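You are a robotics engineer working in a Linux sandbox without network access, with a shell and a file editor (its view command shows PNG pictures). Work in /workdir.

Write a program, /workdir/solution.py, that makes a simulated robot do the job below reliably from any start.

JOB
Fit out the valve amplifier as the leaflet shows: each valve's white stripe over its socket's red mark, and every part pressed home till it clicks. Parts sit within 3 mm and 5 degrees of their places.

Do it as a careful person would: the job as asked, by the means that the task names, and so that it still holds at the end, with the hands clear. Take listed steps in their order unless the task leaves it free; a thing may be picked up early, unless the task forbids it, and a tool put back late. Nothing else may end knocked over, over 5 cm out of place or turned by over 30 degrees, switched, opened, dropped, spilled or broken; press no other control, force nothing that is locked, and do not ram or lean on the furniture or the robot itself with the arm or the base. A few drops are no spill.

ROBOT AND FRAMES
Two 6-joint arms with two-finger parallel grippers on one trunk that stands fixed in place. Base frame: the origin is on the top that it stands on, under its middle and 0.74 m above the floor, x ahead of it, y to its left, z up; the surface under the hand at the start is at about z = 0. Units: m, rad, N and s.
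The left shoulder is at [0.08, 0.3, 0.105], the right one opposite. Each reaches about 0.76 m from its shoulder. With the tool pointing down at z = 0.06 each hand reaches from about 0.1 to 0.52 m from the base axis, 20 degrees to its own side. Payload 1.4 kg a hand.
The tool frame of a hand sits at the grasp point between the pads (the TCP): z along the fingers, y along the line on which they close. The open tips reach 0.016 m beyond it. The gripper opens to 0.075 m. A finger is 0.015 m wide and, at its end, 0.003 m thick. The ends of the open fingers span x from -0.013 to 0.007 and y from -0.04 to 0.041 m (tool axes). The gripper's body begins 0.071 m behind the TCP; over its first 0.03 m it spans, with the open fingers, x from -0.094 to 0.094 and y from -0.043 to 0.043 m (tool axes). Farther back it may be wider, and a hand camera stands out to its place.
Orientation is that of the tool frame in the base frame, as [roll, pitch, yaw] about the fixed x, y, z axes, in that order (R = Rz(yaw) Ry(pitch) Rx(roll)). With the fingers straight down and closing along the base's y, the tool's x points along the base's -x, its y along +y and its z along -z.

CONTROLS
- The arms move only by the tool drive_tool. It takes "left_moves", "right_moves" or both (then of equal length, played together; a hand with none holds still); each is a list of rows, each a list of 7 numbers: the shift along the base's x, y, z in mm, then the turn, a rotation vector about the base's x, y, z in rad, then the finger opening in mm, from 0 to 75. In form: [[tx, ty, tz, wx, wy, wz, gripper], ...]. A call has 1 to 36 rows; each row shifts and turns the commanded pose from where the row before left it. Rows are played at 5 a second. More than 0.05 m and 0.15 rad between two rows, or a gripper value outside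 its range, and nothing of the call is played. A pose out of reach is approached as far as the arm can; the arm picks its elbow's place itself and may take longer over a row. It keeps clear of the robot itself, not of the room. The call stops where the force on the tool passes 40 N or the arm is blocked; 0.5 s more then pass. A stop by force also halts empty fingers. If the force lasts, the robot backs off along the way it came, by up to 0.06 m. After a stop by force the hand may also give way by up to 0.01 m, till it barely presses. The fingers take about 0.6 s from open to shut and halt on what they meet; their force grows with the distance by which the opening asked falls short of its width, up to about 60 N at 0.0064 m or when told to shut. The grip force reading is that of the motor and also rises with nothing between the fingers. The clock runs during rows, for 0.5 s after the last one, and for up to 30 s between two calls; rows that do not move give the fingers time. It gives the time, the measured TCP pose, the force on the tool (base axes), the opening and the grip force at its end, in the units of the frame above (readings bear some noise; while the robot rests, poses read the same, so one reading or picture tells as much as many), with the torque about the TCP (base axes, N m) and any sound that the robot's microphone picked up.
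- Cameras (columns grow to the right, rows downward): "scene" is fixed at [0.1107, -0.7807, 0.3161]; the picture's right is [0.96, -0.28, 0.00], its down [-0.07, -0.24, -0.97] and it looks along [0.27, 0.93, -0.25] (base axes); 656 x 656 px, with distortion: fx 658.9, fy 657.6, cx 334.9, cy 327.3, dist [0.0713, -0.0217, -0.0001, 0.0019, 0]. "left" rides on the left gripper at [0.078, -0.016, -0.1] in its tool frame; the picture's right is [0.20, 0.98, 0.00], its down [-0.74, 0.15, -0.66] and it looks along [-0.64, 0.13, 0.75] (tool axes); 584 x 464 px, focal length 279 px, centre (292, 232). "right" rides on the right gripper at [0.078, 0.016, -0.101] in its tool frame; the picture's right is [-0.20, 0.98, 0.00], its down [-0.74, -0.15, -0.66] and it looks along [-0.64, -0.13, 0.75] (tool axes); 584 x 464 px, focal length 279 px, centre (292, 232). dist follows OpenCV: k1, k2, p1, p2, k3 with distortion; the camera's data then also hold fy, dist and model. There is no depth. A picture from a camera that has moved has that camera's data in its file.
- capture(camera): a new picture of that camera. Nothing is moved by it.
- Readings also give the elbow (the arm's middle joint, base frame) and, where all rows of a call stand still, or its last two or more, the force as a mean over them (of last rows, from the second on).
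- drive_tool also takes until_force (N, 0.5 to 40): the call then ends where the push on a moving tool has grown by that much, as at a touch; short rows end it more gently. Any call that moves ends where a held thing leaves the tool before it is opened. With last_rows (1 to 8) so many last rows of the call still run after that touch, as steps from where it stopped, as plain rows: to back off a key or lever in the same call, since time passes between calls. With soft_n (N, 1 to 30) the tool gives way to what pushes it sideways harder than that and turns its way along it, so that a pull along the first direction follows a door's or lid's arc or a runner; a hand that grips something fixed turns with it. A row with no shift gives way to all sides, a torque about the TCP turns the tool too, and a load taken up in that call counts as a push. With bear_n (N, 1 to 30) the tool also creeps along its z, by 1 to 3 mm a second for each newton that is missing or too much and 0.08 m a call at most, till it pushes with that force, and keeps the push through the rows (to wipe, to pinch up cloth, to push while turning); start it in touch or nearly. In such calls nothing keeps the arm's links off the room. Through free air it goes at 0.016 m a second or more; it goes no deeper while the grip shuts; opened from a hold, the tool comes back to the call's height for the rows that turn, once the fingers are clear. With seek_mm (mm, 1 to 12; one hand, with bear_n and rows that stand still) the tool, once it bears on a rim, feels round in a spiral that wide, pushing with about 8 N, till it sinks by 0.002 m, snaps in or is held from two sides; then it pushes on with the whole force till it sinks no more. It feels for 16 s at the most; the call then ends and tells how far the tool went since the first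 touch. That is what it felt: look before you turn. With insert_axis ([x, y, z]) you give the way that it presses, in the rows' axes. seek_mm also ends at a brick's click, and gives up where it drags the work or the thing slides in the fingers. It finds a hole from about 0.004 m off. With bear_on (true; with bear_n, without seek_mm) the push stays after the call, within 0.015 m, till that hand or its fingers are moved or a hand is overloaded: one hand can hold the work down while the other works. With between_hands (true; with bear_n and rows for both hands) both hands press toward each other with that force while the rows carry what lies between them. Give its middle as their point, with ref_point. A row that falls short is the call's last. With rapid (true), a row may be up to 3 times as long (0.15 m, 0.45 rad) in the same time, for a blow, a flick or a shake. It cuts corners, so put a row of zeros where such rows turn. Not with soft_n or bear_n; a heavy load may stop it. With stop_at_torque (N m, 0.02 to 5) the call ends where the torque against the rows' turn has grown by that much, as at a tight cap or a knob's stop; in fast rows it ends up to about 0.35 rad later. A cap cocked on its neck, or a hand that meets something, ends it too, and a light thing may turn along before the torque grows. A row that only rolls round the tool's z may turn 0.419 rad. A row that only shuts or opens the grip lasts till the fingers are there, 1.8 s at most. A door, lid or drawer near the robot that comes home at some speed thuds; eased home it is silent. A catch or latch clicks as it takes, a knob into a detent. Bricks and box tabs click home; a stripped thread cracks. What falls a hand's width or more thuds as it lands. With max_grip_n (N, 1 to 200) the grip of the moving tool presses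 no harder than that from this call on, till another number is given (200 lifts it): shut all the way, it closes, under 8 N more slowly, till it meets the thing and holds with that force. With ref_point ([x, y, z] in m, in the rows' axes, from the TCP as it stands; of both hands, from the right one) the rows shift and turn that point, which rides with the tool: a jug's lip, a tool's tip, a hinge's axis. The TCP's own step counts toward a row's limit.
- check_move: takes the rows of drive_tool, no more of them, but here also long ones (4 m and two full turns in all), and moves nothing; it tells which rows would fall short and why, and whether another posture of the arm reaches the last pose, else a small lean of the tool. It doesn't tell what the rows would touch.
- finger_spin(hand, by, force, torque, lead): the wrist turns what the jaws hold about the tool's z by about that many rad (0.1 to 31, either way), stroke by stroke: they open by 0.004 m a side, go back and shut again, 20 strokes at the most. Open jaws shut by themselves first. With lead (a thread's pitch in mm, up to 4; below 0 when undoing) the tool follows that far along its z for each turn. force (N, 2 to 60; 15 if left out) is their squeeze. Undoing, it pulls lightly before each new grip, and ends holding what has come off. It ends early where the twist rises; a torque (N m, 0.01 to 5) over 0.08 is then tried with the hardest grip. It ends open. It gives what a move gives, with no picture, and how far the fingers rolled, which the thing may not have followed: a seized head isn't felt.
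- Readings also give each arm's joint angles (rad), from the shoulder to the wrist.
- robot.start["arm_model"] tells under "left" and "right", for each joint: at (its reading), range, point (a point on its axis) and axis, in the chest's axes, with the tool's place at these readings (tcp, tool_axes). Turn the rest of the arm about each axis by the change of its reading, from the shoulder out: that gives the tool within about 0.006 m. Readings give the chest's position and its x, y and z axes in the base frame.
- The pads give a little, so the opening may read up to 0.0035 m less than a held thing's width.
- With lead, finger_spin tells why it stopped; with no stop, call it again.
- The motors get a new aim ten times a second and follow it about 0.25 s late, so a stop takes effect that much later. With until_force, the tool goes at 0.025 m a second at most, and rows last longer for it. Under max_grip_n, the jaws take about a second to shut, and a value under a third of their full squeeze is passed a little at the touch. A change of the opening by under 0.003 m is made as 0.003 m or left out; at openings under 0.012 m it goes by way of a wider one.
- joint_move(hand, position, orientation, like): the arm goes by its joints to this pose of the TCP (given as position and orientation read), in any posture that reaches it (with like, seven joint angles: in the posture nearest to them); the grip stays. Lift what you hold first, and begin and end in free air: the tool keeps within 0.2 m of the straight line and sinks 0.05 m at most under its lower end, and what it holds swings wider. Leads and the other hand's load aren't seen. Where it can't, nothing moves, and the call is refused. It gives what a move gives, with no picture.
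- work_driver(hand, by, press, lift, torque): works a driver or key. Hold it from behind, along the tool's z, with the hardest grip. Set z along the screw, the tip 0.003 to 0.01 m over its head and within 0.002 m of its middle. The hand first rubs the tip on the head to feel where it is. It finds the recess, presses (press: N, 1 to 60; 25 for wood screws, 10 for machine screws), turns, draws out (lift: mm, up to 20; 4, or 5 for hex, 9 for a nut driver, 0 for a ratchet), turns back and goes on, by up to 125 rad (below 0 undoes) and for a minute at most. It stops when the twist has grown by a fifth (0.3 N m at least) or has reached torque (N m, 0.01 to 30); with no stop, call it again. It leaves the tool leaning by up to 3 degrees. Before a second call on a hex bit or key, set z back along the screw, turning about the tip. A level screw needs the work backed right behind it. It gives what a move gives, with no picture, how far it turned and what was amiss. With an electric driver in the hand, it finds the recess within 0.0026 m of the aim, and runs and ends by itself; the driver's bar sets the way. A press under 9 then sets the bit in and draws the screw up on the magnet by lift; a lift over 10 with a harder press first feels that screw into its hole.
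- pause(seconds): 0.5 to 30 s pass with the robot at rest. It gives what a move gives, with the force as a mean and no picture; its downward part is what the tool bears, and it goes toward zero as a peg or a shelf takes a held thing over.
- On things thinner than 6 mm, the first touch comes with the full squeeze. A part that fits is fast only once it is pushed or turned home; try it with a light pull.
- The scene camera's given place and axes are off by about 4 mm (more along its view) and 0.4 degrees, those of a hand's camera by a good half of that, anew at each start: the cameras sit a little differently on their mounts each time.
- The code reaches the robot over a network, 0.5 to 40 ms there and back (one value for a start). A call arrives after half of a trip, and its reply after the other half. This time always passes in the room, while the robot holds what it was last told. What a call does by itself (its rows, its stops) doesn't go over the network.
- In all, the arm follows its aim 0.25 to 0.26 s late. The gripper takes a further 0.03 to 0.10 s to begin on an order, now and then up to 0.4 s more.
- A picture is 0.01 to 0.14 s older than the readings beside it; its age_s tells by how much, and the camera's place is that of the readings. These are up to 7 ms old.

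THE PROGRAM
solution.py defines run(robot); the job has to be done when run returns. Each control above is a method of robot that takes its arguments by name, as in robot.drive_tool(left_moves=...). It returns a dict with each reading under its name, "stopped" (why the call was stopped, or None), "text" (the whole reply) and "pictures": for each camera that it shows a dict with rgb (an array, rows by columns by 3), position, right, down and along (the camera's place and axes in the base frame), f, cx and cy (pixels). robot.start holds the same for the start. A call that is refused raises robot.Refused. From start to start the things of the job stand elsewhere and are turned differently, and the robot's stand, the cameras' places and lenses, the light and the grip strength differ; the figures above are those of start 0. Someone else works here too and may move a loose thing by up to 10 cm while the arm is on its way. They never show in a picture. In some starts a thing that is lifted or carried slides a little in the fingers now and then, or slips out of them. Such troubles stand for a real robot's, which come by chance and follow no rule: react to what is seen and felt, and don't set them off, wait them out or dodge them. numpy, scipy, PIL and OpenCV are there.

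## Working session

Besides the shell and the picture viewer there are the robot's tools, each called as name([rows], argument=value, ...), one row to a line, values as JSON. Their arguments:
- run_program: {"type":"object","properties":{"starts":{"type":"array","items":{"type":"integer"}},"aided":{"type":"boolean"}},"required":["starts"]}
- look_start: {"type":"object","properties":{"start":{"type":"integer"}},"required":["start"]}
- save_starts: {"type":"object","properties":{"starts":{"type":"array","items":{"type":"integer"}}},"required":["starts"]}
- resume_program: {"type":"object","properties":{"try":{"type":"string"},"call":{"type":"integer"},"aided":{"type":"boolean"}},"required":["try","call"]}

Start 0 reads:
time: 0.0
left_position: [0.3971, 0.2965, 0.1104]
left_orientation: [-3.136, -0.026, -3.141]
left_wrist_force: [0.2, 0.1, -0.1]
left_moment: [-0.01, 0.01, 0.0]
left_gripper_width: 0.0749
left_finger_force: 0.1
left_joint angles: [0.007, 0.45, 0.0, 1.332, 1.384, 1.566, 0.007]
left_elbow: [0.195, 0.2991, 0.3431]
right_position: [0.3941, -0.2946, 0.1204]
right_orientation: [3.126, -0.047, 3.141]
right_wrist_force: [-0.4, 0.1, -0.1]
right_moment: [0.02, 0.0, 0.0]
right_gripper_width: 0.0749
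right_finger_force: 0.1
right_joint angles: [0.007, 0.463, 0.0, 1.281, 1.445, 1.555, 0.007]
right_elbow: [0.1981, -0.2989, 0.3411]
chest position: [0.0001, 0.0, 0.105]
chest axes: [[1.0, 0.0, 0.0], [0.0, 1.0, 0.0], [0.0, 0.0, 1.0]]
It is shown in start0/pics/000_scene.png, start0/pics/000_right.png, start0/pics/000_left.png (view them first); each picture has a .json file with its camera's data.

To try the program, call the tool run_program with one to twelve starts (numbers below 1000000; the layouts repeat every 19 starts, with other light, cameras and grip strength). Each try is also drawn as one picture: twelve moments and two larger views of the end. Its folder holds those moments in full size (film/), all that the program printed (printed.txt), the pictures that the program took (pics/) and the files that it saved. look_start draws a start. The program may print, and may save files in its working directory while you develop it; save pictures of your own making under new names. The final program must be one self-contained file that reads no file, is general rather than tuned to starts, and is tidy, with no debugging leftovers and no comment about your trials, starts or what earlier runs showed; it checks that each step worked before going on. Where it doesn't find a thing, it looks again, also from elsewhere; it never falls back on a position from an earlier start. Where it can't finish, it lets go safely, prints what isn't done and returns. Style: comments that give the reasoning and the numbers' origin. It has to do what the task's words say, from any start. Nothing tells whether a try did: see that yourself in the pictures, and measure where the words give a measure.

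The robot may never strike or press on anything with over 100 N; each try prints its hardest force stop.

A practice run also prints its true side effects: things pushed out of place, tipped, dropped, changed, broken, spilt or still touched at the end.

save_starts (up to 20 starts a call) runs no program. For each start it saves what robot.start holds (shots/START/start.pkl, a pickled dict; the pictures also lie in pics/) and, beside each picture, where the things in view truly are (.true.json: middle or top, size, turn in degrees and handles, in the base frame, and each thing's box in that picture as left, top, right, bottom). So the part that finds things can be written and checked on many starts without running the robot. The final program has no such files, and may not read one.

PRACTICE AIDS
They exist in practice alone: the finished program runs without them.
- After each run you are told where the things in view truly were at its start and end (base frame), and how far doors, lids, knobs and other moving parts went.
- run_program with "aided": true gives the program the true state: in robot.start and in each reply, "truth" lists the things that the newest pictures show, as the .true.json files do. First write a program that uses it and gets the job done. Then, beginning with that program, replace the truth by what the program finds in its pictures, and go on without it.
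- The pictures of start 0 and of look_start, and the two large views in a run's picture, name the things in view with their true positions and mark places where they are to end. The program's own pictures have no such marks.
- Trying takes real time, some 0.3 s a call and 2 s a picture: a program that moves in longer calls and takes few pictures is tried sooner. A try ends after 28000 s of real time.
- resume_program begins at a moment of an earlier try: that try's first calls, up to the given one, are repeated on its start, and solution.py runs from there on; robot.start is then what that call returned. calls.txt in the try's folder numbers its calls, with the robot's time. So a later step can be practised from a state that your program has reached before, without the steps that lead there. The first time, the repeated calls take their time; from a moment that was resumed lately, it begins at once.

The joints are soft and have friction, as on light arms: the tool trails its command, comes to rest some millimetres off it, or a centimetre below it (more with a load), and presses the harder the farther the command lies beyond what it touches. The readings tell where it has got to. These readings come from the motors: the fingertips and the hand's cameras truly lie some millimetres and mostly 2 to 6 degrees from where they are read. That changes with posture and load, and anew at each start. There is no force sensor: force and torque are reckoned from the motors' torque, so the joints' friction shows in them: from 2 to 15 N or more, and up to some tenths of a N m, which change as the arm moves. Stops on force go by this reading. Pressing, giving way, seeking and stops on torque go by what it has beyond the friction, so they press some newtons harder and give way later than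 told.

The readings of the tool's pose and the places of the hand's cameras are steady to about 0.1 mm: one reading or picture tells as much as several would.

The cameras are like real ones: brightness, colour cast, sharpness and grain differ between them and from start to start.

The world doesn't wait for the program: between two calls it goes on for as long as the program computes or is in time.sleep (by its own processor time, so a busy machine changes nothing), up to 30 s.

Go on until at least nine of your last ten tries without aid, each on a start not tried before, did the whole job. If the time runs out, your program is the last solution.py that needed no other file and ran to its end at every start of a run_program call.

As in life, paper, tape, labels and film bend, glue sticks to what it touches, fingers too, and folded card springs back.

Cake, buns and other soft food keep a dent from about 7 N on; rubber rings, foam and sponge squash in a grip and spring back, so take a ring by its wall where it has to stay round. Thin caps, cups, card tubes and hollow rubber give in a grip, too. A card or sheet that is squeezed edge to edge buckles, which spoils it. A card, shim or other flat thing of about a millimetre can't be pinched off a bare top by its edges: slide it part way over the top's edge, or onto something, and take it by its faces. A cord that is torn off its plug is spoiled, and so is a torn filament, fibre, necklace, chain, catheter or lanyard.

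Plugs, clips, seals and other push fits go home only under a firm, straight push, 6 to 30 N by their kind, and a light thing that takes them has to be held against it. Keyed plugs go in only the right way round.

```bash
cd /workdir; ls -laR . | head -50; cat start0/pics/*.json; nproc; free -g; python3 -V; python3 -c "import cv2, scipy, numpy; print(cv2.__version__, scipy.__version__, numpy.__version__)"
```

```text
.:
total 16
drwxr-xr-x  4 agent agent 4096 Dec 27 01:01 .
drwxr-xr-x 22 root  root  4096 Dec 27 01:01 ..
drwxr-xr-x  2 agent agent 4096 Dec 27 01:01 pics
drwxr-xr-x  3 agent agent 4096 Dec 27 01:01 start0

./pics:
total 8
drwxr-xr-x 2 agent agent 4096 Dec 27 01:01 .
drwxr-xr-x 4 agent agent 4096 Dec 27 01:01 ..

./start0:
total 12
drwxr-xr-x 3 agent agent 4096 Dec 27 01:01 .
drwxr-xr-x 4 agent agent 4096 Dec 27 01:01 ..
drwxr-xr-x 2 agent agent 4096 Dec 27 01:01 pics

./start0/pics:
total 1324
drwxr-xr-x 2 agent agent   4096 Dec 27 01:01 .
drwxr-xr-x 3 agent agent   4096 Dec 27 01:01 ..
-rw-r--r-- 1 agent agent    198 Jan  1  1970 000_left.json
-rw-r--r-- 1 agent agent 420664 Jan  1  1970 000_left.png
-rw-r--r-- 1 agent agent    200 Jan  1  1970 000_right.json
-rw-r--r-- 1 agent agent 323074 Jan  1  1970 000_right.png
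-rw-r--r-- 1 agent agent    278 Jan  1  1970 000_scene.json
-rw-r--r-- 1 agent agent 587185 Jan  1  1970 000_scene.png
{"position": [0.3215, 0.2811, 0.2142], "right": [-0.2019, 0.9794, 0.0015], "down": [0.7555, 0.1548, 0.6365], "along": [0.6232, 0.1297, -0.7712], "f": 279.1, "cx": 292.0, "cy": 232.0, "age_s": 0.033}{"position": [0.3195, -0.2801, 0.2244], "right": [0.2043, 0.9789, 0.0067], "down": [0.7684, -0.1646, 0.6184], "along": [0.6065, -0.1213, -0.7858], "f": 279.1, "cx": 292.0, "cy": 232.0, "age_s": 0.022}{"position": [0.1107, -0.7807, 0.3161], "right": [0.9599, -0.2804, 0.0], "down": [-0.0703, -0.2407, -0.9681], "along": [0.2714, 0.9292, -0.2507], "f": 658.9, "cx": 334.9, "cy": 327.3, "fy": 657.6, "dist": [0.0713, -0.0217, -0.0001, 0.0019, 0], "model": "radial", "age_s": 0.051}2
               total        used        free      shared  buff/cache   available
Mem:               3           0           3           0           0           3
Swap:              0           0           0
Python 3.13.15
4.12.0 1.16.1 2.3.5
```

View /workdir/start0/pics/000_scene.png

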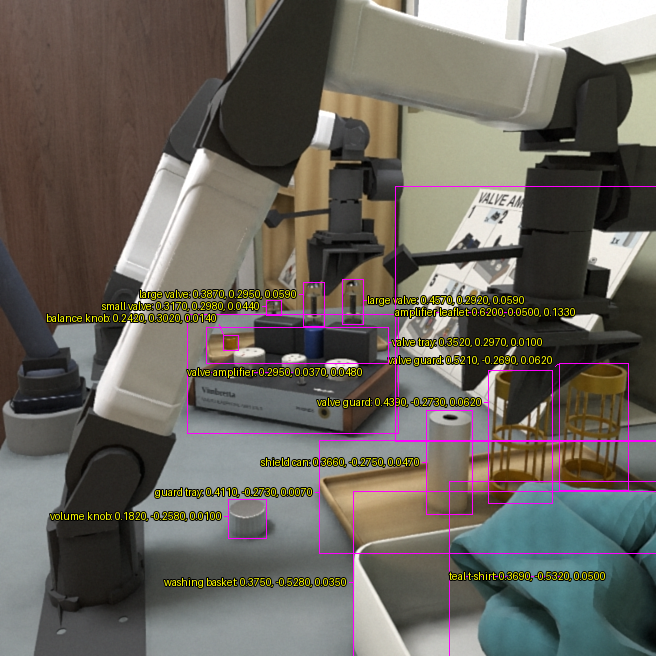

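View /workdir/start0/pics/000_right.png

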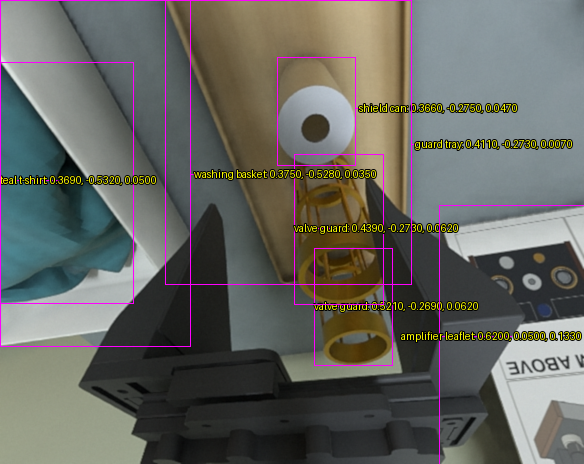

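View /workdir/start0/pics/000_left.png

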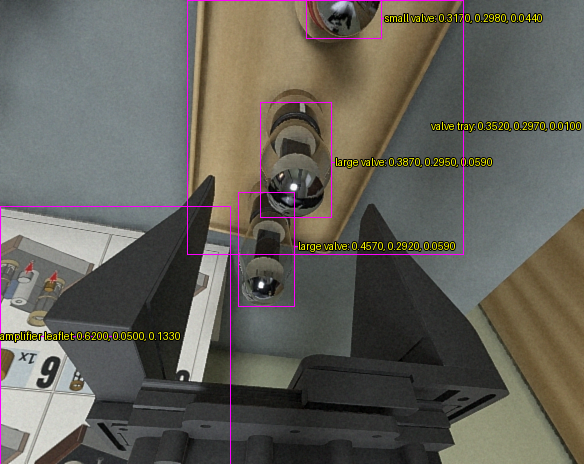

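save_starts(starts=[0,1,2,3,4,5,6,7,8,9,10,11,12,13,14,15,16,17,18])

```text
shots/0: start.pkl, pics/000_scene.true.json, pics/000_right.true.json, pics/000_left.true.json
shots/1: start.pkl, pics/000_scene.true.json, pics/000_right.true.json, pics/000_left.true.json
shots/2: start.pkl, pics/000_scene.true.json, pics/000_right.true.json, pics/000_left.true.json
shots/3: start.pkl, pics/000_scene.true.json, pics/000_right.true.json, pics/000_left.true.json
shots/4: start.pkl, pics/000_scene.true.json, pics/000_right.true.json, pics/000_left.true.json
shots/5: start.pkl, pics/000_scene.true.json, pics/000_right.true.json, pics/000_left.true.json
shots/6: start.pkl, pics/000_scene.true.json, pics/000_right.true.json, pics/000_left.true.json
shots/7: start.pkl, pics/000_scene.true.json, pics/000_right.true.json, pics/000_left.true.json
shots/8: start.pkl, pics/000_scene.true.json, pics/000_right.true.json, pics/000_left.true.json
shots/9: start.pkl, pics/000_scene.true.json, pics/000_right.true.json, pics/000_left.true.json
shots/10: start.pkl, pics/000_scene.true.json, pics/000_right.true.json, pics/000_left.true.json
shots/11: start.pkl, pics/000_scene.true.json, pics/000_right.true.json, pics/000_left.true.json
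shots/12: start.pkl, pics/000_scene.true.json, pics/000_right.true.json, pics/000_left.true.json
shots/13: start.pkl, pics/000_scene.true.json, pics/000_right.true.json, pics/000_left.true.json
shots/14: start.pkl, pics/000_scene.true.json, pics/000_right.true.json, pics/000_left.true.json
shots/15: start.pkl, pics/000_scene.true.json, pics/000_right.true.json, pics/000_left.true.json
shots/16: start.pkl, pics/000_scene.true.json, pics/000_right.true.json, pics/000_left.true.json
shots/17: start.pkl, pics/000_scene.true.json, pics/000_right.true.json, pics/000_left.true.json
shots/18: start.pkl, pics/000_scene.true.json, pics/000_right.true.json, pics/000_left.true.json
```

```bash
cd /workdir; ls -R shots/0; cat shots/0/pics/000_scene.true.json; echo; python3 -c "
import pickle
d=pickle.load(open('shots/0/start.pkl','rb'))
for k,v in d.items():
    if k=='pictures':
        for c,p in v.items(): print(c,{a:(b if a!='rgb' else b.shape) for a,b in p.items()})
    else: print(k,repr(v))
"
```

```text
shots/0:
pics
start.pkl

shots/0/pics:
000_left.json
000_left.png
000_left.true.json
000_right.json
000_right.png
000_right.true.json
000_scene.json
000_scene.png
000_scene.true.json
{"time_s": 0.0, "things": [{"name": "valve amplifier", "centre": [0.295, 0.037, 0.048], "size": [0.23, 0.17, 0.096], "yaw": -40.0, "tilt": 0, "foot_top_z": [0.0, 0.096], "box": [187, 314, 398, 433]}, {"name": "large valve", "centre": [0.457, 0.292, 0.059], "size": [0.037, 0.037, 0.107], "yaw": -93.0, "tilt": 0, "foot_top_z": [0.005, 0.112], "box": [342, 279, 363, 324]}, {"name": "large valve", "centre": [0.387, 0.295, 0.059], "size": [0.037, 0.037, 0.107], "yaw": -93.0, "tilt": 0, "foot_top_z": [0.005, 0.112], "box": [303, 282, 324, 326]}, {"name": "small valve", "centre": [0.317, 0.298, 0.044],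 "size": [0.028, 0.028, 0.078], "yaw": -93.0, "tilt": 0, "foot_top_z": [0.005, 0.083], "box": [266, 300, 281, 315]}, {"name": "shield can", "centre": [0.366, -0.275, 0.047], "size": [0.037, 0.035, 0.086], "yaw": -88.0, "tilt": 0, "foot_top_z": [0.004, 0.09], "box": [426, 410, 472, 514]}, {"name": "valve guard", "centre": [0.521, -0.269, 0.062], "size": [0.05, 0.048, 0.116], "yaw": -88.0, "tilt": 0, "foot_top_z": [0.004, 0.12], "box": [559, 363, 628, 490]}, {"name": "valve guard", "centre": [0.439, -0.273, 0.062], "size": [0.05, 0.048, 0.116], "yaw": -83.0, "tilt": 0, "foot_top_z": [0.004, 0.12], "box": [488, 370, 552, 503]}, {"name": "volume knob", "centre": [0.182, -0.258, 0.01], "size": [0.032, 0.032, 0.02], "yaw": -162.0, "tilt": 0, "foot_top_z": [0.0, 0.02], "box": [228, 499, 266, 538]}, {"name": "balance knob", "centre": [0.242, 0.302, 0.014], "size": [0.024, 0.024, 0.02], "yaw": -93.0, "tilt": 0, "foot_top_z": [0.004, 0.024], "box": [223, 335, 238, 350]}, {"name": "valve tray", "centre": [0.352, 0.297, 0.01], "size": [0.14, 0.3, 0.019], "yaw": -93.0, "tilt": 0, "foot_top_z": [0.0, 0.019], "box": [206, 327, 388, 363]}, {"name": "guard tray", "centre": [0.411, -0.273, 0.007], "size": [0.14, 0.3, 0.013], "yaw": -88.0, "tilt": 0, "foot_top_z": [0.0, 0.013], "box": [319, 440, 669, 553]}, {"name": "teal t-shirt", "centre": [0.369, -0.532, 0.05], "corners": [[0.464, -0.612, 0.009], [0.487, -0.486, 0.014], [0.283, -0.444, 0.072], [0.267, -0.627, 0.019]], "top_z": 0.145, "own_corners": [[0.326, -0.63, 0.006], [0.345, -0.598, 0.005], [0.409, -0.628, 0.035], [0.394, -0.628, 0.008]], "lies_open": 0.12, "neck": [0.391, -0.473, 0.083], "box": [449, 481, 678, 669]}, {"name": "washing basket", "centre": [0.375, -0.528, 0.035], "size": [0.3, 0.232, 0.07], "yaw": 180.0, "tilt": 0, "foot_top_z":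 [0.0, 0.07], "box": [353, 491, 678, 669]}, {"name": "amplifier leaflet", "centre": [0.62, 0.05, 0.133], "size": [0.42, 0.193, 0.265], "yaw": -90.0, "tilt": 0, "foot_top_z": [0.0, 0.265], "box": [395, 186, 669, 441]}]}
stopped None
text 'time: 0.0\nleft_position: [0.3971, 0.2965, 0.1104]\nleft_orientation: [-3.136, -0.026, -3.141]\nleft_wrist_force: [0.2, 0.1, -0.1]\nleft_moment: [-0.01, 0.01, 0.0]\nleft_gripper_width: 0.0749\nleft_finger_force: 0.1\nleft_joint angles: [0.007, 0.45, 0.0, 1.332, 1.384, 1.566, 0.007]\nleft_elbow: [0.195, 0.2991, 0.3431]\nright_position: [0.3941, -0.2946, 0.1204]\nright_orientation: [3.126, -0.047, 3.141]\nright_wrist_force: [-0.4, 0.1, -0.1]\nright_moment: [0.02, 0.0, 0.0]\nright_gripper_width: 0.0749\nright_finger_force: 0.1\nright_joint angles: [0.007, 0.463, 0.0, 1.281, 1.445, 1.555, 0.007]\nright_elbow: [0.1981, -0.2989, 0.3411]\nchest position: [0.0001, 0.0, 0.105]\nchest axes: [[1.0, 0.0, 0.0], [0.0, 1.0, 0.0], [0.0, 0.0, 1.0]]'
time 0.0
left_position [0.3971, 0.2965, 0.1104]
left_orientation [-3.136, -0.026, -3.141]
left_wrist_force [0.2, 0.1, -0.1]
left_moment [-0.01, 0.01, 0.0]
left_gripper_width 0.0749
left_finger_force 0.1
left_joint angles [0.007, 0.45, 0.0, 1.332, 1.384, 1.566, 0.007]
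left_elbow [0.195, 0.2991, 0.3431]
right_position [0.3941, -0.2946, 0.1204]
right_orientation [3.126, -0.047, 3.141]
right_wrist_force [-0.4, 0.1, -0.1]
right_moment [0.02, 0.0, 0.0]
right_gripper_width 0.0749
right_finger_force 0.1
right_joint angles [0.007, 0.463, 0.0, 1.281, 1.445, 1.555, 0.007]
right_elbow [0.1981, -0.2989, 0.3411]
chest position [0.0001, 0.0, 0.105]
chest axes [[1.0, 0.0, 0.0], [0.0, 1.0, 0.0], [0.0, 0.0, 1.0]]
scene {'position': array([ 0.1107, -0.7807,  0.3161]), 'right': array([ 0.9599, -0.2804,  0.    ]), 'down': array([-0.0703, -0.2407, -0.9681]), 'along': array([ 0.2714,  0.9292, -0.2507]), 'f': 658.9, 'cx': 334.9, 'cy': 327.3, 'fy': 657.6, 'dist': array([ 0.0713, -0.0217, -0.0001,  0.0019,  0.    ]), 'model': 'radial', 'age_s': 0.051, 'rgb': (656, 656, 3)}
right {'position': array([ 0.3195, -0.2801,  0.2244]), 'right': array([0.2043, 0.9789, 0.0067]), 'down': array([ 0.7684, -0.1646,  0.6184]), 'along': array([ 0.6065, -0.1213, -0.7858]), 'f': 279.1, 'cx': 292.0, 'cy': 232.0, 'age_s': 0.022, 'rgb': (464, 584, 3)}
left {'position': array([0.3215, 0.2811, 0.2142]), 'right': array([-0.2019,  0.9794,  0.0015]), 'down': array([0.7555, 0.1548, 0.6365]), 'along': array([ 0.6232,  0.1297, -0.7712]), 'f': 279.1, 'cx': 292.0, 'cy': 232.0, 'age_s': 0.033, 'rgb': (464, 584, 3)}
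arm_model {'left': {'at': [0.00716, 0.45117, 0.0, 1.33204, 1.38474, 1.56608, 0.00663], 'range': [[-2.58309, 3.01942], [-1.53589, 2.05949], [0.0, 0.0], [0.03491, 3.05433], [-1.53589, 1.53589], [0.03491, 3.10669], [-2.05949, 2.05949]], 'point': [[0.06, 0.3, -0.0409], [0.08, 0.2998, 0.0], [0.08, 0.2998, 0.0], [0.1951, 0.299, 0.2376], [0.4472, 0.2972, 0.2446], [0.4848, 0.2969, 0.1696], [0.4443, 0.2971, 0.1354]], 'axis': [[0.0, 0.0, -1.0], [0.0072, 1.0, 0.0], [0.0, 0.0, 0.0], [0.0072, 1.0, 0.0], [0.0072, 1.0, 0.0], [0.9996, -0.0072, -0.0264], [0.0265, 0.0046, 0.9996]], 'slides': [False, False, False, False, False, False, False], 'tcp': [0.3969, 0.2965, 0.0056], 'tool_axes': [[-0.9997, 0.0005, 0.0265], [0.0004, 1.0, -0.0046], [-0.0265, -0.0046, -0.9996]]}, 'right': {'at': [0.00698, 0.46234, 0.0, 1.28142, 1.44531, 1.55439, 0.0075], 'range': [[-2.58309, 3.01942], [-1.53589, 2.05949], [0.0, 0.0], [0.03491, 3.05433], [-1.53589, 1.53589], [0.03491, 3.10669], [-2.05949, 2.05949]], 'point': [[0.06, -0.3, -0.0409], [0.08, -0.2998, 0.0], [0.08, -0.2998, 0.0], [0.1978, -0.299, 0.2363], [0.4494, -0.2972, 0.2533], [0.4854, -0.297, 0.1775], [0.4442, -0.2967, 0.1441]], 'axis': [[0.0, 0.0, 1.0], [-0.007, 1.0, 0.0], [0.0, 0.0, 0.0], [-0.007, 1.0, 0.0], [-0.007, 1.0, 0.0], [-0.9989, -0.007, 0.0475], [-0.0476, 0.0161, -0.9987]], 'slides': [False, False, False, False, False, False, False], 'tcp': [0.394, -0.2946, 0.0154], 'tool_axes': [[-0.9989, 0.0005, 0.0476], [0.0013, 0.9999, 0.0161], [-0.0476, 0.0161, -0.9987]]}}
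```

```bash
cd /workdir; mkdir -p tmp; python3 -c "
import cv2,numpy as np
for k,rng in enumerate([range(0,6),range(6,12),range(12,18)]):
    ims=[cv2.imread(f'shots/{i}/pics/000_scene.png') for i in rng]
    ims=[cv2.resize(i,(656,656)) for i in ims]
    m=np.vstack([np.hstack(ims[:3]),np.hstack(ims[3:])])
    cv2.imwrite(f'tmp/m{k}.png',m)
"
```

```text
(no output)
```

View /workdir/tmp/m0.png

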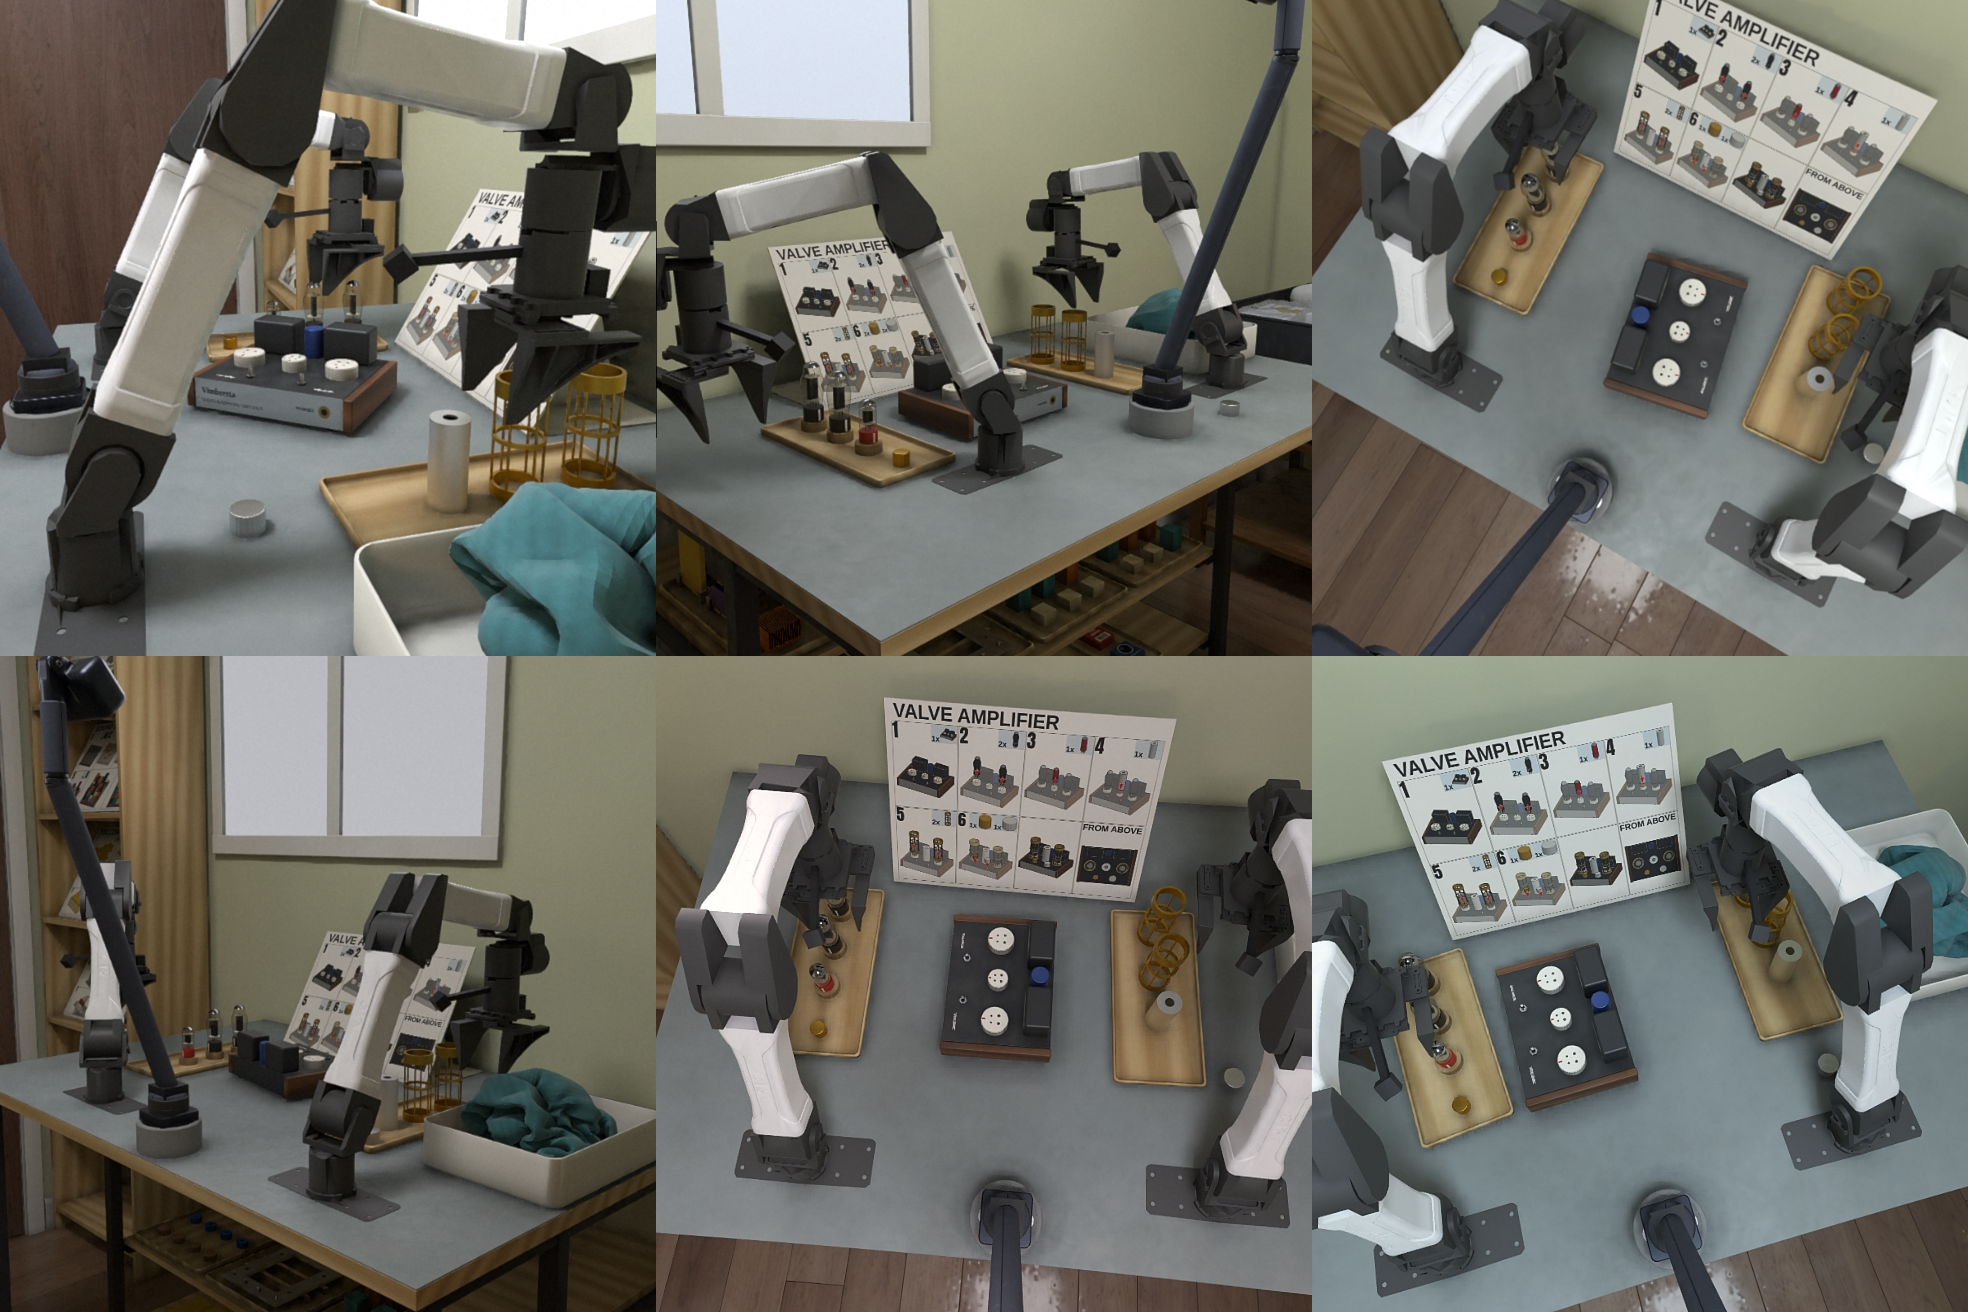

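```bash
cd /workdir; python3 -c "
import json,pickle,numpy as np
for i in range(19):
    seen={}
    for c in ['scene','left','right']:
        for t in json.load(open(f'shots/{i}/pics/000_{c}.true.json'))['things']:
            seen[(t['name'],tuple(t['centre']))]=t
    d=pickle.load(open(f'shots/{i}/start.pkl','rb'))
    print('==',i,'cam',d['pictures']['scene']['position'],d['pictures']['scene']['rgb'].shape,d['pictures']['scene']['f'],'L',d['left_position'],'R',d['right_position'],d['chest position'], d['pictures']['left']['f'],d['pictures']['left']['rgb'].shape, d['pictures']['left'].get('dist'))
    print('   ','; '.join(f\"{t['name'].replace('valve ','v.')} {t['centre'][0]},{t['centre'][1]} {t.get('yaw')}\" for k,t in sorted(seen.items()) if 'shirt' not in t['name']))
"
```

```text
== 0 cam [ 0.1107 -0.7807  0.3161] (656, 656, 3) 658.9 L [0.3971, 0.2965, 0.1104] R [0.3941, -0.2946, 0.1204] [0.0001, 0.0, 0.105] 279.1 (464, 584, 3) None
    amplifier leaflet 0.62,0.05 -90.0; balance knob 0.242,0.302 -93.0; guard tray 0.411,-0.273 -88.0; large valve 0.387,0.295 -93.0; large valve 0.457,0.292 -93.0; shield can 0.366,-0.275 -88.0; small valve 0.317,0.298 -93.0; v.amplifier 0.295,0.037 -40.0; v.guard 0.439,-0.273 -83.0; v.guard 0.521,-0.269 -88.0; v.tray 0.352,0.297 -93.0; volume knob 0.182,-0.258 -162.0; washing basket 0.375,-0.528 180.0
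== 1 cam [-0.7111  1.0803  0.4437] (656, 656, 3) 835.2 L [0.2012, 0.6233, 0.1108] R [0.3978, -0.2969, 0.1211] [0.0, -0.0, 0.1049] 279.1 (464, 584, 3) None
    balance knob 0.156,0.397 -89.0; guard tray 0.29,-0.17 -88.0; heat sink 0.25,0.55 -90.0; large valve 0.301,0.399 -89.0; large valve 0.371,0.4 -89.0; memory module 0.35,0.535 -90.0; memory module 0.35,0.575 -90.0; shield can 0.245,-0.171 -88.0; small valve 0.231,0.398 -89.0; v.amplifier 0.246,0.15 -90.0; v.guard 0.32,-0.169 -88.0; v.guard 0.4,-0.167 -88.0; v.tray 0.266,0.399 -89.0; volume knob -0.036,-0.147 61.0; washing basket 0.275,-0.428 180.0
== 2 cam [ 0.076  -0.0748  1.0353] (656, 656, 3) 634.7 L [0.3984, 0.2964, 0.1165] R [0.3055, -0.2967, 0.1226] [0.0001, -0.0, 0.105] 279.1 (464, 584, 3) None
    amplifier leaflet 0.625,0.03 -90.0; balance knob 0.233,0.292 -86.0; guard tray 0.361,-0.233 -87.0; large valve 0.378,0.302 -86.0; large valve 0.448,0.306 -86.0; shield can 0.316,-0.236 -87.0; small valve 0.308,0.297 -86.0; v.amplifier 0.286,-0.014 10.0; v.guard 0.391,-0.231 -87.0; v.guard 0.471,-0.227 -87.0; v.tray 0.343,0.299 -86.0; volume knob 0.268,-0.369 -55.0; washing basket 0.375,-0.528 180.0
== 3 cam [-0.7371 -1.1275  0.4739] (656, 656, 3) 885.3 L [0.2352, 0.606, 0.1102] R [0.3968, -0.2969, 0.1185] [-0.0001, -0.0001, 0.1051] 279.1 (464, 584, 3) None
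    balance knob 0.239,0.399 -89.0; guard tray 0.353,-0.175 -92.0; large valve 0.384,0.403 -89.0; large valve 0.454,0.404 -89.0; shield can 0.308,-0.174 -92.0; small valve 0.314,0.401 -89.0; v.amplifier 0.391,0.152 80.0; v.guard 0.383,-0.176 -92.0; v.guard 0.463,-0.179 -92.0; v.tray 0.349,0.402 -89.0; volume knob 0.237,-0.204 -82.0; washing basket 0.375,-0.428 180.0
== 4 cam [-0.0252  0.0203  0.9816] (656, 656, 3) 639.0 L [0.3971, 0.2967, 0.1099] R [0.3979, -0.2965, 0.1178] [0.0001, -0.0, 0.105] 279.1 (464, 584, 3) None
    amplifier leaflet 0.63,0.025 -91.0; balance knob 0.255,0.315 -89.0; guard tray 0.363,-0.216 -88.0; large valve 0.4,0.317 -89.0; large valve 0.47,0.318 -89.0; shield can 0.318,-0.218 -88.0; small valve 0.33,0.316 -89.0; v.amplifier 0.347,0.035 -180.0; v.guard 0.393,-0.215 -88.0; v.guard 0.473,-0.213 -88.0; v.tray 0.365,0.316 -89.0; volume knob 0.231,-0.33 -170.0; washing basket 0.375,-0.528 180.0
== 5 cam [-0.0266  0.0396  0.9681] (656, 656, 3) 632.2 L [0.3082, 0.2969, 0.1212] R [0.3874, -0.2195, 0.1265] [-0.0, 0.0001, 0.105] 279.1 (464, 584, 3) None
    amplifier leaflet 0.631,0.014 -90.0; balance knob 0.249,0.252 -84.0; guard tray 0.374,-0.287 -90.0; large valve 0.393,0.268 -84.0; large valve 0.463,0.275 -84.0; shield can 0.329,-0.287 -90.0; small valve 0.324,0.26 -84.0; v.amplifier 0.328,0.073 -179.0; v.guard 0.404,-0.287 -90.0; v.guard 0.484,-0.287 -90.0; v.tray 0.358,0.264 -84.0; volume knob 0.161,-0.301 9.0; washing basket 0.375,-0.528 180.0
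== 6 cam [-0.2393  0.8309  0.9221] (656, 656, 3) 885.3 L [0.3955, 0.2967, 0.1192] R [0.3963, -0.2974, 0.124] [0.0, -0.0, 0.105] 279.1 (464, 584, 3) None
    amplifier leaflet 0.622,0.159 -90.0; balance knob 0.244,0.383 -93.0; guard tray 0.37,-0.145 -90.0; large valve 0.389,0.375 -93.0; large valve 0.459,0.371 -93.0; shield can 0.325,-0.145 -90.0; small valve 0.319,0.379 -93.0; v.amplifier 0.375,0.122 -119.0; v.guard 0.4,-0.145 -90.0; v.guard 0.48,-0.145 -90.0; v.tray 0.354,0.377 -93.0; volume knob 0.116,-0.16 -113.0; washing basket 0.375,-0.428 180.0
== 7 cam [0.0866 0.1574 1.0908] (656, 656, 3) 682.0 L [0.2212, 0.6144, 0.1128] R [0.3951, -0.2964, 0.1198] [0.0, -0.0001, 0.1051] 279.1 (464, 584, 3) None
    balance knob 0.252,0.399 -90.0; guard tray 0.37,-0.145 -90.0; large valve 0.397,0.398 -90.0; large valve 0.467,0.398 -90.0; shield can 0.325,-0.145 -90.0; small valve 0.327,0.398 -90.0; v.amplifier 0.32,0.173 -102.0; v.guard 0.4,-0.145 -90.0; v.guard 0.48,-0.145 -90.0; v.tray 0.362,0.398 -90.0; volume knob 0.129,-0.158 112.0; washing basket 0.375,-0.428 180.0
== 8 cam [-0.0861 -1.1454  0.4042] (656, 656, 3) 885.3 L [0.3982, 0.297, 0.1308] R [0.3842, -0.2236, 0.1254] [0.0001, -0.0001, 0.1052] 279.1 (464, 584, 3) None
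    amplifier leaflet 0.629,0.035 -90.0; guard tray 0.355,-0.256 -83.0; large valve 0.391,0.259 -83.0; large valve 0.461,0.268 -83.0; shield can 0.31,-0.261 -83.0; small valve 0.322,0.251 -83.0; v.amplifier 0.317,0.012 -164.0; v.guard 0.385,-0.251 -84.0; v.guard 0.464,-0.243 -83.0; v.tray 0.356,0.255 -83.0; volume knob 0.226,-0.357 5.0; washing basket 0.375,-0.528 180.0
== 9 cam [-0.0225  0.0159  0.955 ] (656, 656, 3) 612.8 L [0.397, 0.2965, 0.1034] R [0.3875, -0.2206, 0.1267] [-0.0001, 0.0001, 0.105] 279.1 (464, 584, 3) None
    amplifier leaflet 0.625,0.03 -90.0; balance knob 0.237,0.318 -94.0; guard tray 0.361,-0.246 -85.0; large valve 0.382,0.309 -94.0; large valve 0.452,0.305 -94.0; shield can 0.316,-0.25 -85.0; small valve 0.312,0.314 -94.0; v.amplifier 0.374,0.005 8.0; v.guard 0.387,-0.243 -90.0; v.guard 0.471,-0.237 -85.0; v.tray 0.347,0.312 -94.0; volume knob 0.251,-0.255 -85.0; washing basket 0.375,-0.528 180.0
== 10 cam [-0.3993  0.924   0.65  ] (656, 656, 3) 881.6 L [0.3931, 0.2971, 0.1106] R [0.3977, -0.297, 0.1178] [0.0002, 0.0001, 0.105] 279.1 (464, 584, 3) None
    amplifier leaflet 0.625,0.13 -90.0; balance knob 0.233,0.356 -81.0; guard tray 0.37,-0.145 -90.0; large valve 0.376,0.38 -81.0; large valve 0.446,0.391 -81.0; shield can 0.325,-0.145 -90.0; small valve 0.307,0.369 -81.0; v.amplifier 0.325,0.083 -45.0; v.guard 0.4,-0.145 -90.0; v.guard 0.48,-0.145 -90.0; v.tray 0.342,0.374 -81.0; volume knob 0.245,-0.142 -107.0; washing basket 0.375,-0.428 180.0
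== 11 cam [-0.0675  0.6851  0.439 ] (656, 656, 3) 695.1 L [0.3985, 0.2961, 0.1156] R [0.3061, -0.2971, 0.1236] [0.0001, 0.0001, 0.1051] 279.1 (464, 584, 3) None
    amplifier leaflet 0.608,0.026 -90.0; balance knob 0.23,0.278 -93.0; guard tray 0.37,-0.284 -85.0; large valve 0.375,0.27 -93.0; large valve 0.445,0.267 -93.0; shield can 0.325,-0.287 -85.0; small valve 0.305,0.274 -93.0; v.amplifier 0.284,-0.011 -130.0; v.guard 0.4,-0.281 -85.0; v.guard 0.48,-0.275 -85.0; v.tray 0.34,0.272 -93.0; volume knob 0.263,-0.32 -51.0; washing basket 0.375,-0.528 180.0
== 12 cam [ 0.0708 -0.0063  1.0756] (656, 656, 3) 683.2 L [0.2251, 0.6122, 0.1112] R [0.3975, -0.2971, 0.1182] [0.0, 0.0002, 0.105] 279.1 (464, 584, 3) None
    balance knob 0.242,0.392 -92.0; guard tray 0.416,-0.181 -90.0; large valve 0.387,0.387 -92.0; large valve 0.457,0.385 -92.0; shield can 0.371,-0.181 -90.0; small valve 0.317,0.389 -92.0; v.amplifier 0.281,0.202 178.0; v.guard 0.446,-0.181 -90.0; v.guard 0.526,-0.181 -90.0; v.tray 0.352,0.388 -92.0; volume knob 0.117,-0.145 -79.0; washing basket 0.375,-0.428 180.0
== 13 cam [ 0.0764 -0.798   0.4401] (656, 656, 3) 672.8 L [0.3982, 0.2964, 0.1088] R [0.3878, -0.2205, 0.1178] [0.0001, 0.0001, 0.105] 279.1 (464, 584, 3) None
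    amplifier leaflet 0.625,-0.02 -90.0; guard tray 0.367,-0.317 -88.0; large valve 0.381,0.227 -99.0; large valve 0.45,0.217 -99.0; shield can 0.322,-0.319 -88.0; small valve 0.311,0.238 -99.0; v.amplifier 0.275,-0.009 -150.0; v.guard 0.397,-0.316 -88.0; v.guard 0.477,-0.313 -88.0; v.tray 0.346,0.232 -99.0; volume knob 0.244,-0.346 97.0; washing basket 0.375,-0.578 180.0
== 14 cam [ 0.1    -0.08    1.0029] (656, 656, 3) 732.9 L [0.395, 0.2967, 0.1186] R [0.3875, -0.2211, 0.1238] [-0.0002, 0.0001, 0.105] 279.1 (464, 584, 3) None
    amplifier leaflet 0.627,0.05 -89.0; balance knob 0.245,0.308 -95.0; guard tray 0.398,-0.276 -91.0; large valve 0.39,0.296 -95.0; large valve 0.459,0.29 -95.0; shield can 0.353,-0.275 -91.0; small valve 0.32,0.302 -95.0; v.amplifier 0.31,0.006 71.0; v.guard 0.428,-0.277 -91.0; v.guard 0.508,-0.279 -91.0; v.tray 0.355,0.299 -95.0; volume knob 0.196,-0.292 128.0; washing basket 0.375,-0.528 180.0
== 15 cam [0.0685 0.0864 1.0784] (656, 656, 3) 630.9 L [0.2472, 0.6033, 0.1096] R [0.3968, -0.2966, 0.1189] [-0.0002, -0.0001, 0.105] 279.1 (464, 584, 3) None
    balance knob 0.247,0.408 -97.0; guard tray 0.414,-0.184 -88.0; large valve 0.391,0.389 -97.0; large valve 0.461,0.381 -97.0; shield can 0.369,-0.186 -88.0; small valve 0.322,0.398 -97.0; v.amplifier 0.302,0.128 142.0; v.guard 0.444,-0.183 -88.0; v.guard 0.524,-0.18 -88.0; v.tray 0.357,0.394 -97.0; volume knob 0.21,-0.176 -144.0; washing basket 0.375,-0.428 180.0
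== 16 cam [-0.285   0.5524  0.3556] (656, 656, 3) 584.0 L [0.3968, 0.2965, 0.1094] R [0.3979, -0.2966, 0.1171] [0.0001, -0.0001, 0.1049] 279.1 (464, 584, 3) None
    amplifier leaflet 0.632,0.042 -89.0; balance knob 0.249,0.265 -85.0; guard tray 0.35,-0.21 -84.0; large valve 0.394,0.277 -85.0; large valve 0.464,0.283 -85.0; shield can 0.305,-0.215 -84.0; small valve 0.324,0.271 -85.0; v.amplifier 0.348,0.042 -34.0; v.guard 0.38,-0.207 -84.0; v.guard 0.459,-0.198 -84.0; v.tray 0.359,0.274 -85.0; volume knob 0.251,-0.271 -65.0; washing basket 0.375,-0.528 180.0
== 17 cam [-0.6997  1.0308  0.8265] (656, 656, 3) 885.3 L [0.3946, 0.2959, 0.139] R [0.306, -0.297, 0.1237] [-0.0, -0.0001, 0.105] 279.1 (464, 584, 3) None
    amplifier leaflet 0.625,0.03 -90.0; balance knob 0.249,0.259 -90.0; drive tray 0.445,0.38 -90.0; guard tray 0.368,-0.237 -79.0; heat sink 0.35,0.45 -90.0; large valve 0.394,0.259 -90.0; large valve 0.464,0.259 -90.0; shield can 0.323,-0.246 -79.0; small valve 0.324,0.259 -90.0; v.amplifier 0.351,-0.015 -2.0; v.guard 0.397,-0.232 -79.0; v.guard 0.476,-0.217 -79.0; v.tray 0.359,0.259 -90.0; volume knob 0.217,-0.364 -126.0; washing basket 0.375,-0.528 180.0
== 18 cam [-0.7147  1.1065  0.7016] (656, 656, 3) 885.3 L [0.3977, 0.2964, 0.1115] R [0.3982, -0.2965, 0.1194] [-0.0001, 0.0001, 0.1049] 279.1 (464, 584, 3) None
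    amplifier leaflet 0.625,0.03 -90.0; balance knob 0.246,0.306 -89.0; drive tray 0.445,0.38 -90.0; guard tray 0.37,-0.289 -101.0; large valve 0.391,0.308 -89.0; large valve 0.461,0.309 -89.0; shield can 0.326,-0.28 -101.0; silver drive 0.545,0.435 -90.0; small valve 0.321,0.307 -89.0; v.amplifier 0.342,0.068 -121.0; v.guard 0.4,-0.295 -101.0; v.guard 0.478,-0.311 -101.0; v.tray 0.356,0.307 -89.0; volume knob 0.245,-0.307 -45.0; washing basket 0.375,-0.528 180.0
```

look_start(start=4)

```text
time: 0.0
left_position: [0.3971, 0.2967, 0.1099]
left_orientation: [-3.138, -0.023, -3.141]
left_wrist_force: [0.4, 0.4, 0.3]
left_moment: [0.01, -0.02, -0.02]
left_gripper_width: 0.075
left_finger_force: 0.0
left_joint angles: [0.007, 0.447, 0.0, 1.339, 1.377, 1.567, 0.005]
left_elbow: [0.194, 0.2988, 0.343]
right_position: [0.3979, -0.2965, 0.1178]
right_orientation: [3.136, -0.035, 3.141]
right_wrist_force: [0.6, 0.3, 0.2]
right_moment: [-0.01, 0.0, 0.02]
right_gripper_width: 0.075
right_finger_force: 0.0
right_joint angles: [0.007, 0.466, 0.0, 1.285, 1.428, 1.566, 0.005]
right_elbow: [0.199, -0.2991, 0.341]
chest position: [0.0001, -0.0, 0.105]
chest axes: [[1.0, 0.0, 0.0], [0.0, 1.0, 0.0], [0.0, 0.0, 1.0]]
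pictures: runs/002_start4/pics/000_scene.png, runs/002_start4/pics/000_right.png, runs/002_start4/pics/000_left.png
```

View /workdir/runs/002_start4/pics/000_scene.png

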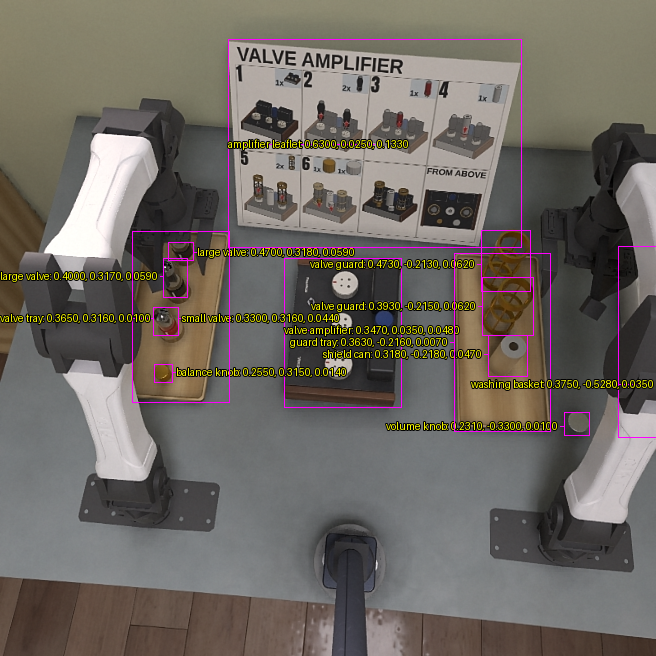

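```bash
cd /workdir; python3 -c "
import cv2,numpy as np
for k,rng in enumerate([range(6,12),range(12,18)]):
    pass
a=cv2.imread('shots/4/pics/000_scene.png')
cv2.imwrite('tmp/a.png',cv2.resize(a[30:260,220:530],None,fx=5,fy=5,interpolation=cv2.INTER_CUBIC))
"
```

```text
(no output)
```

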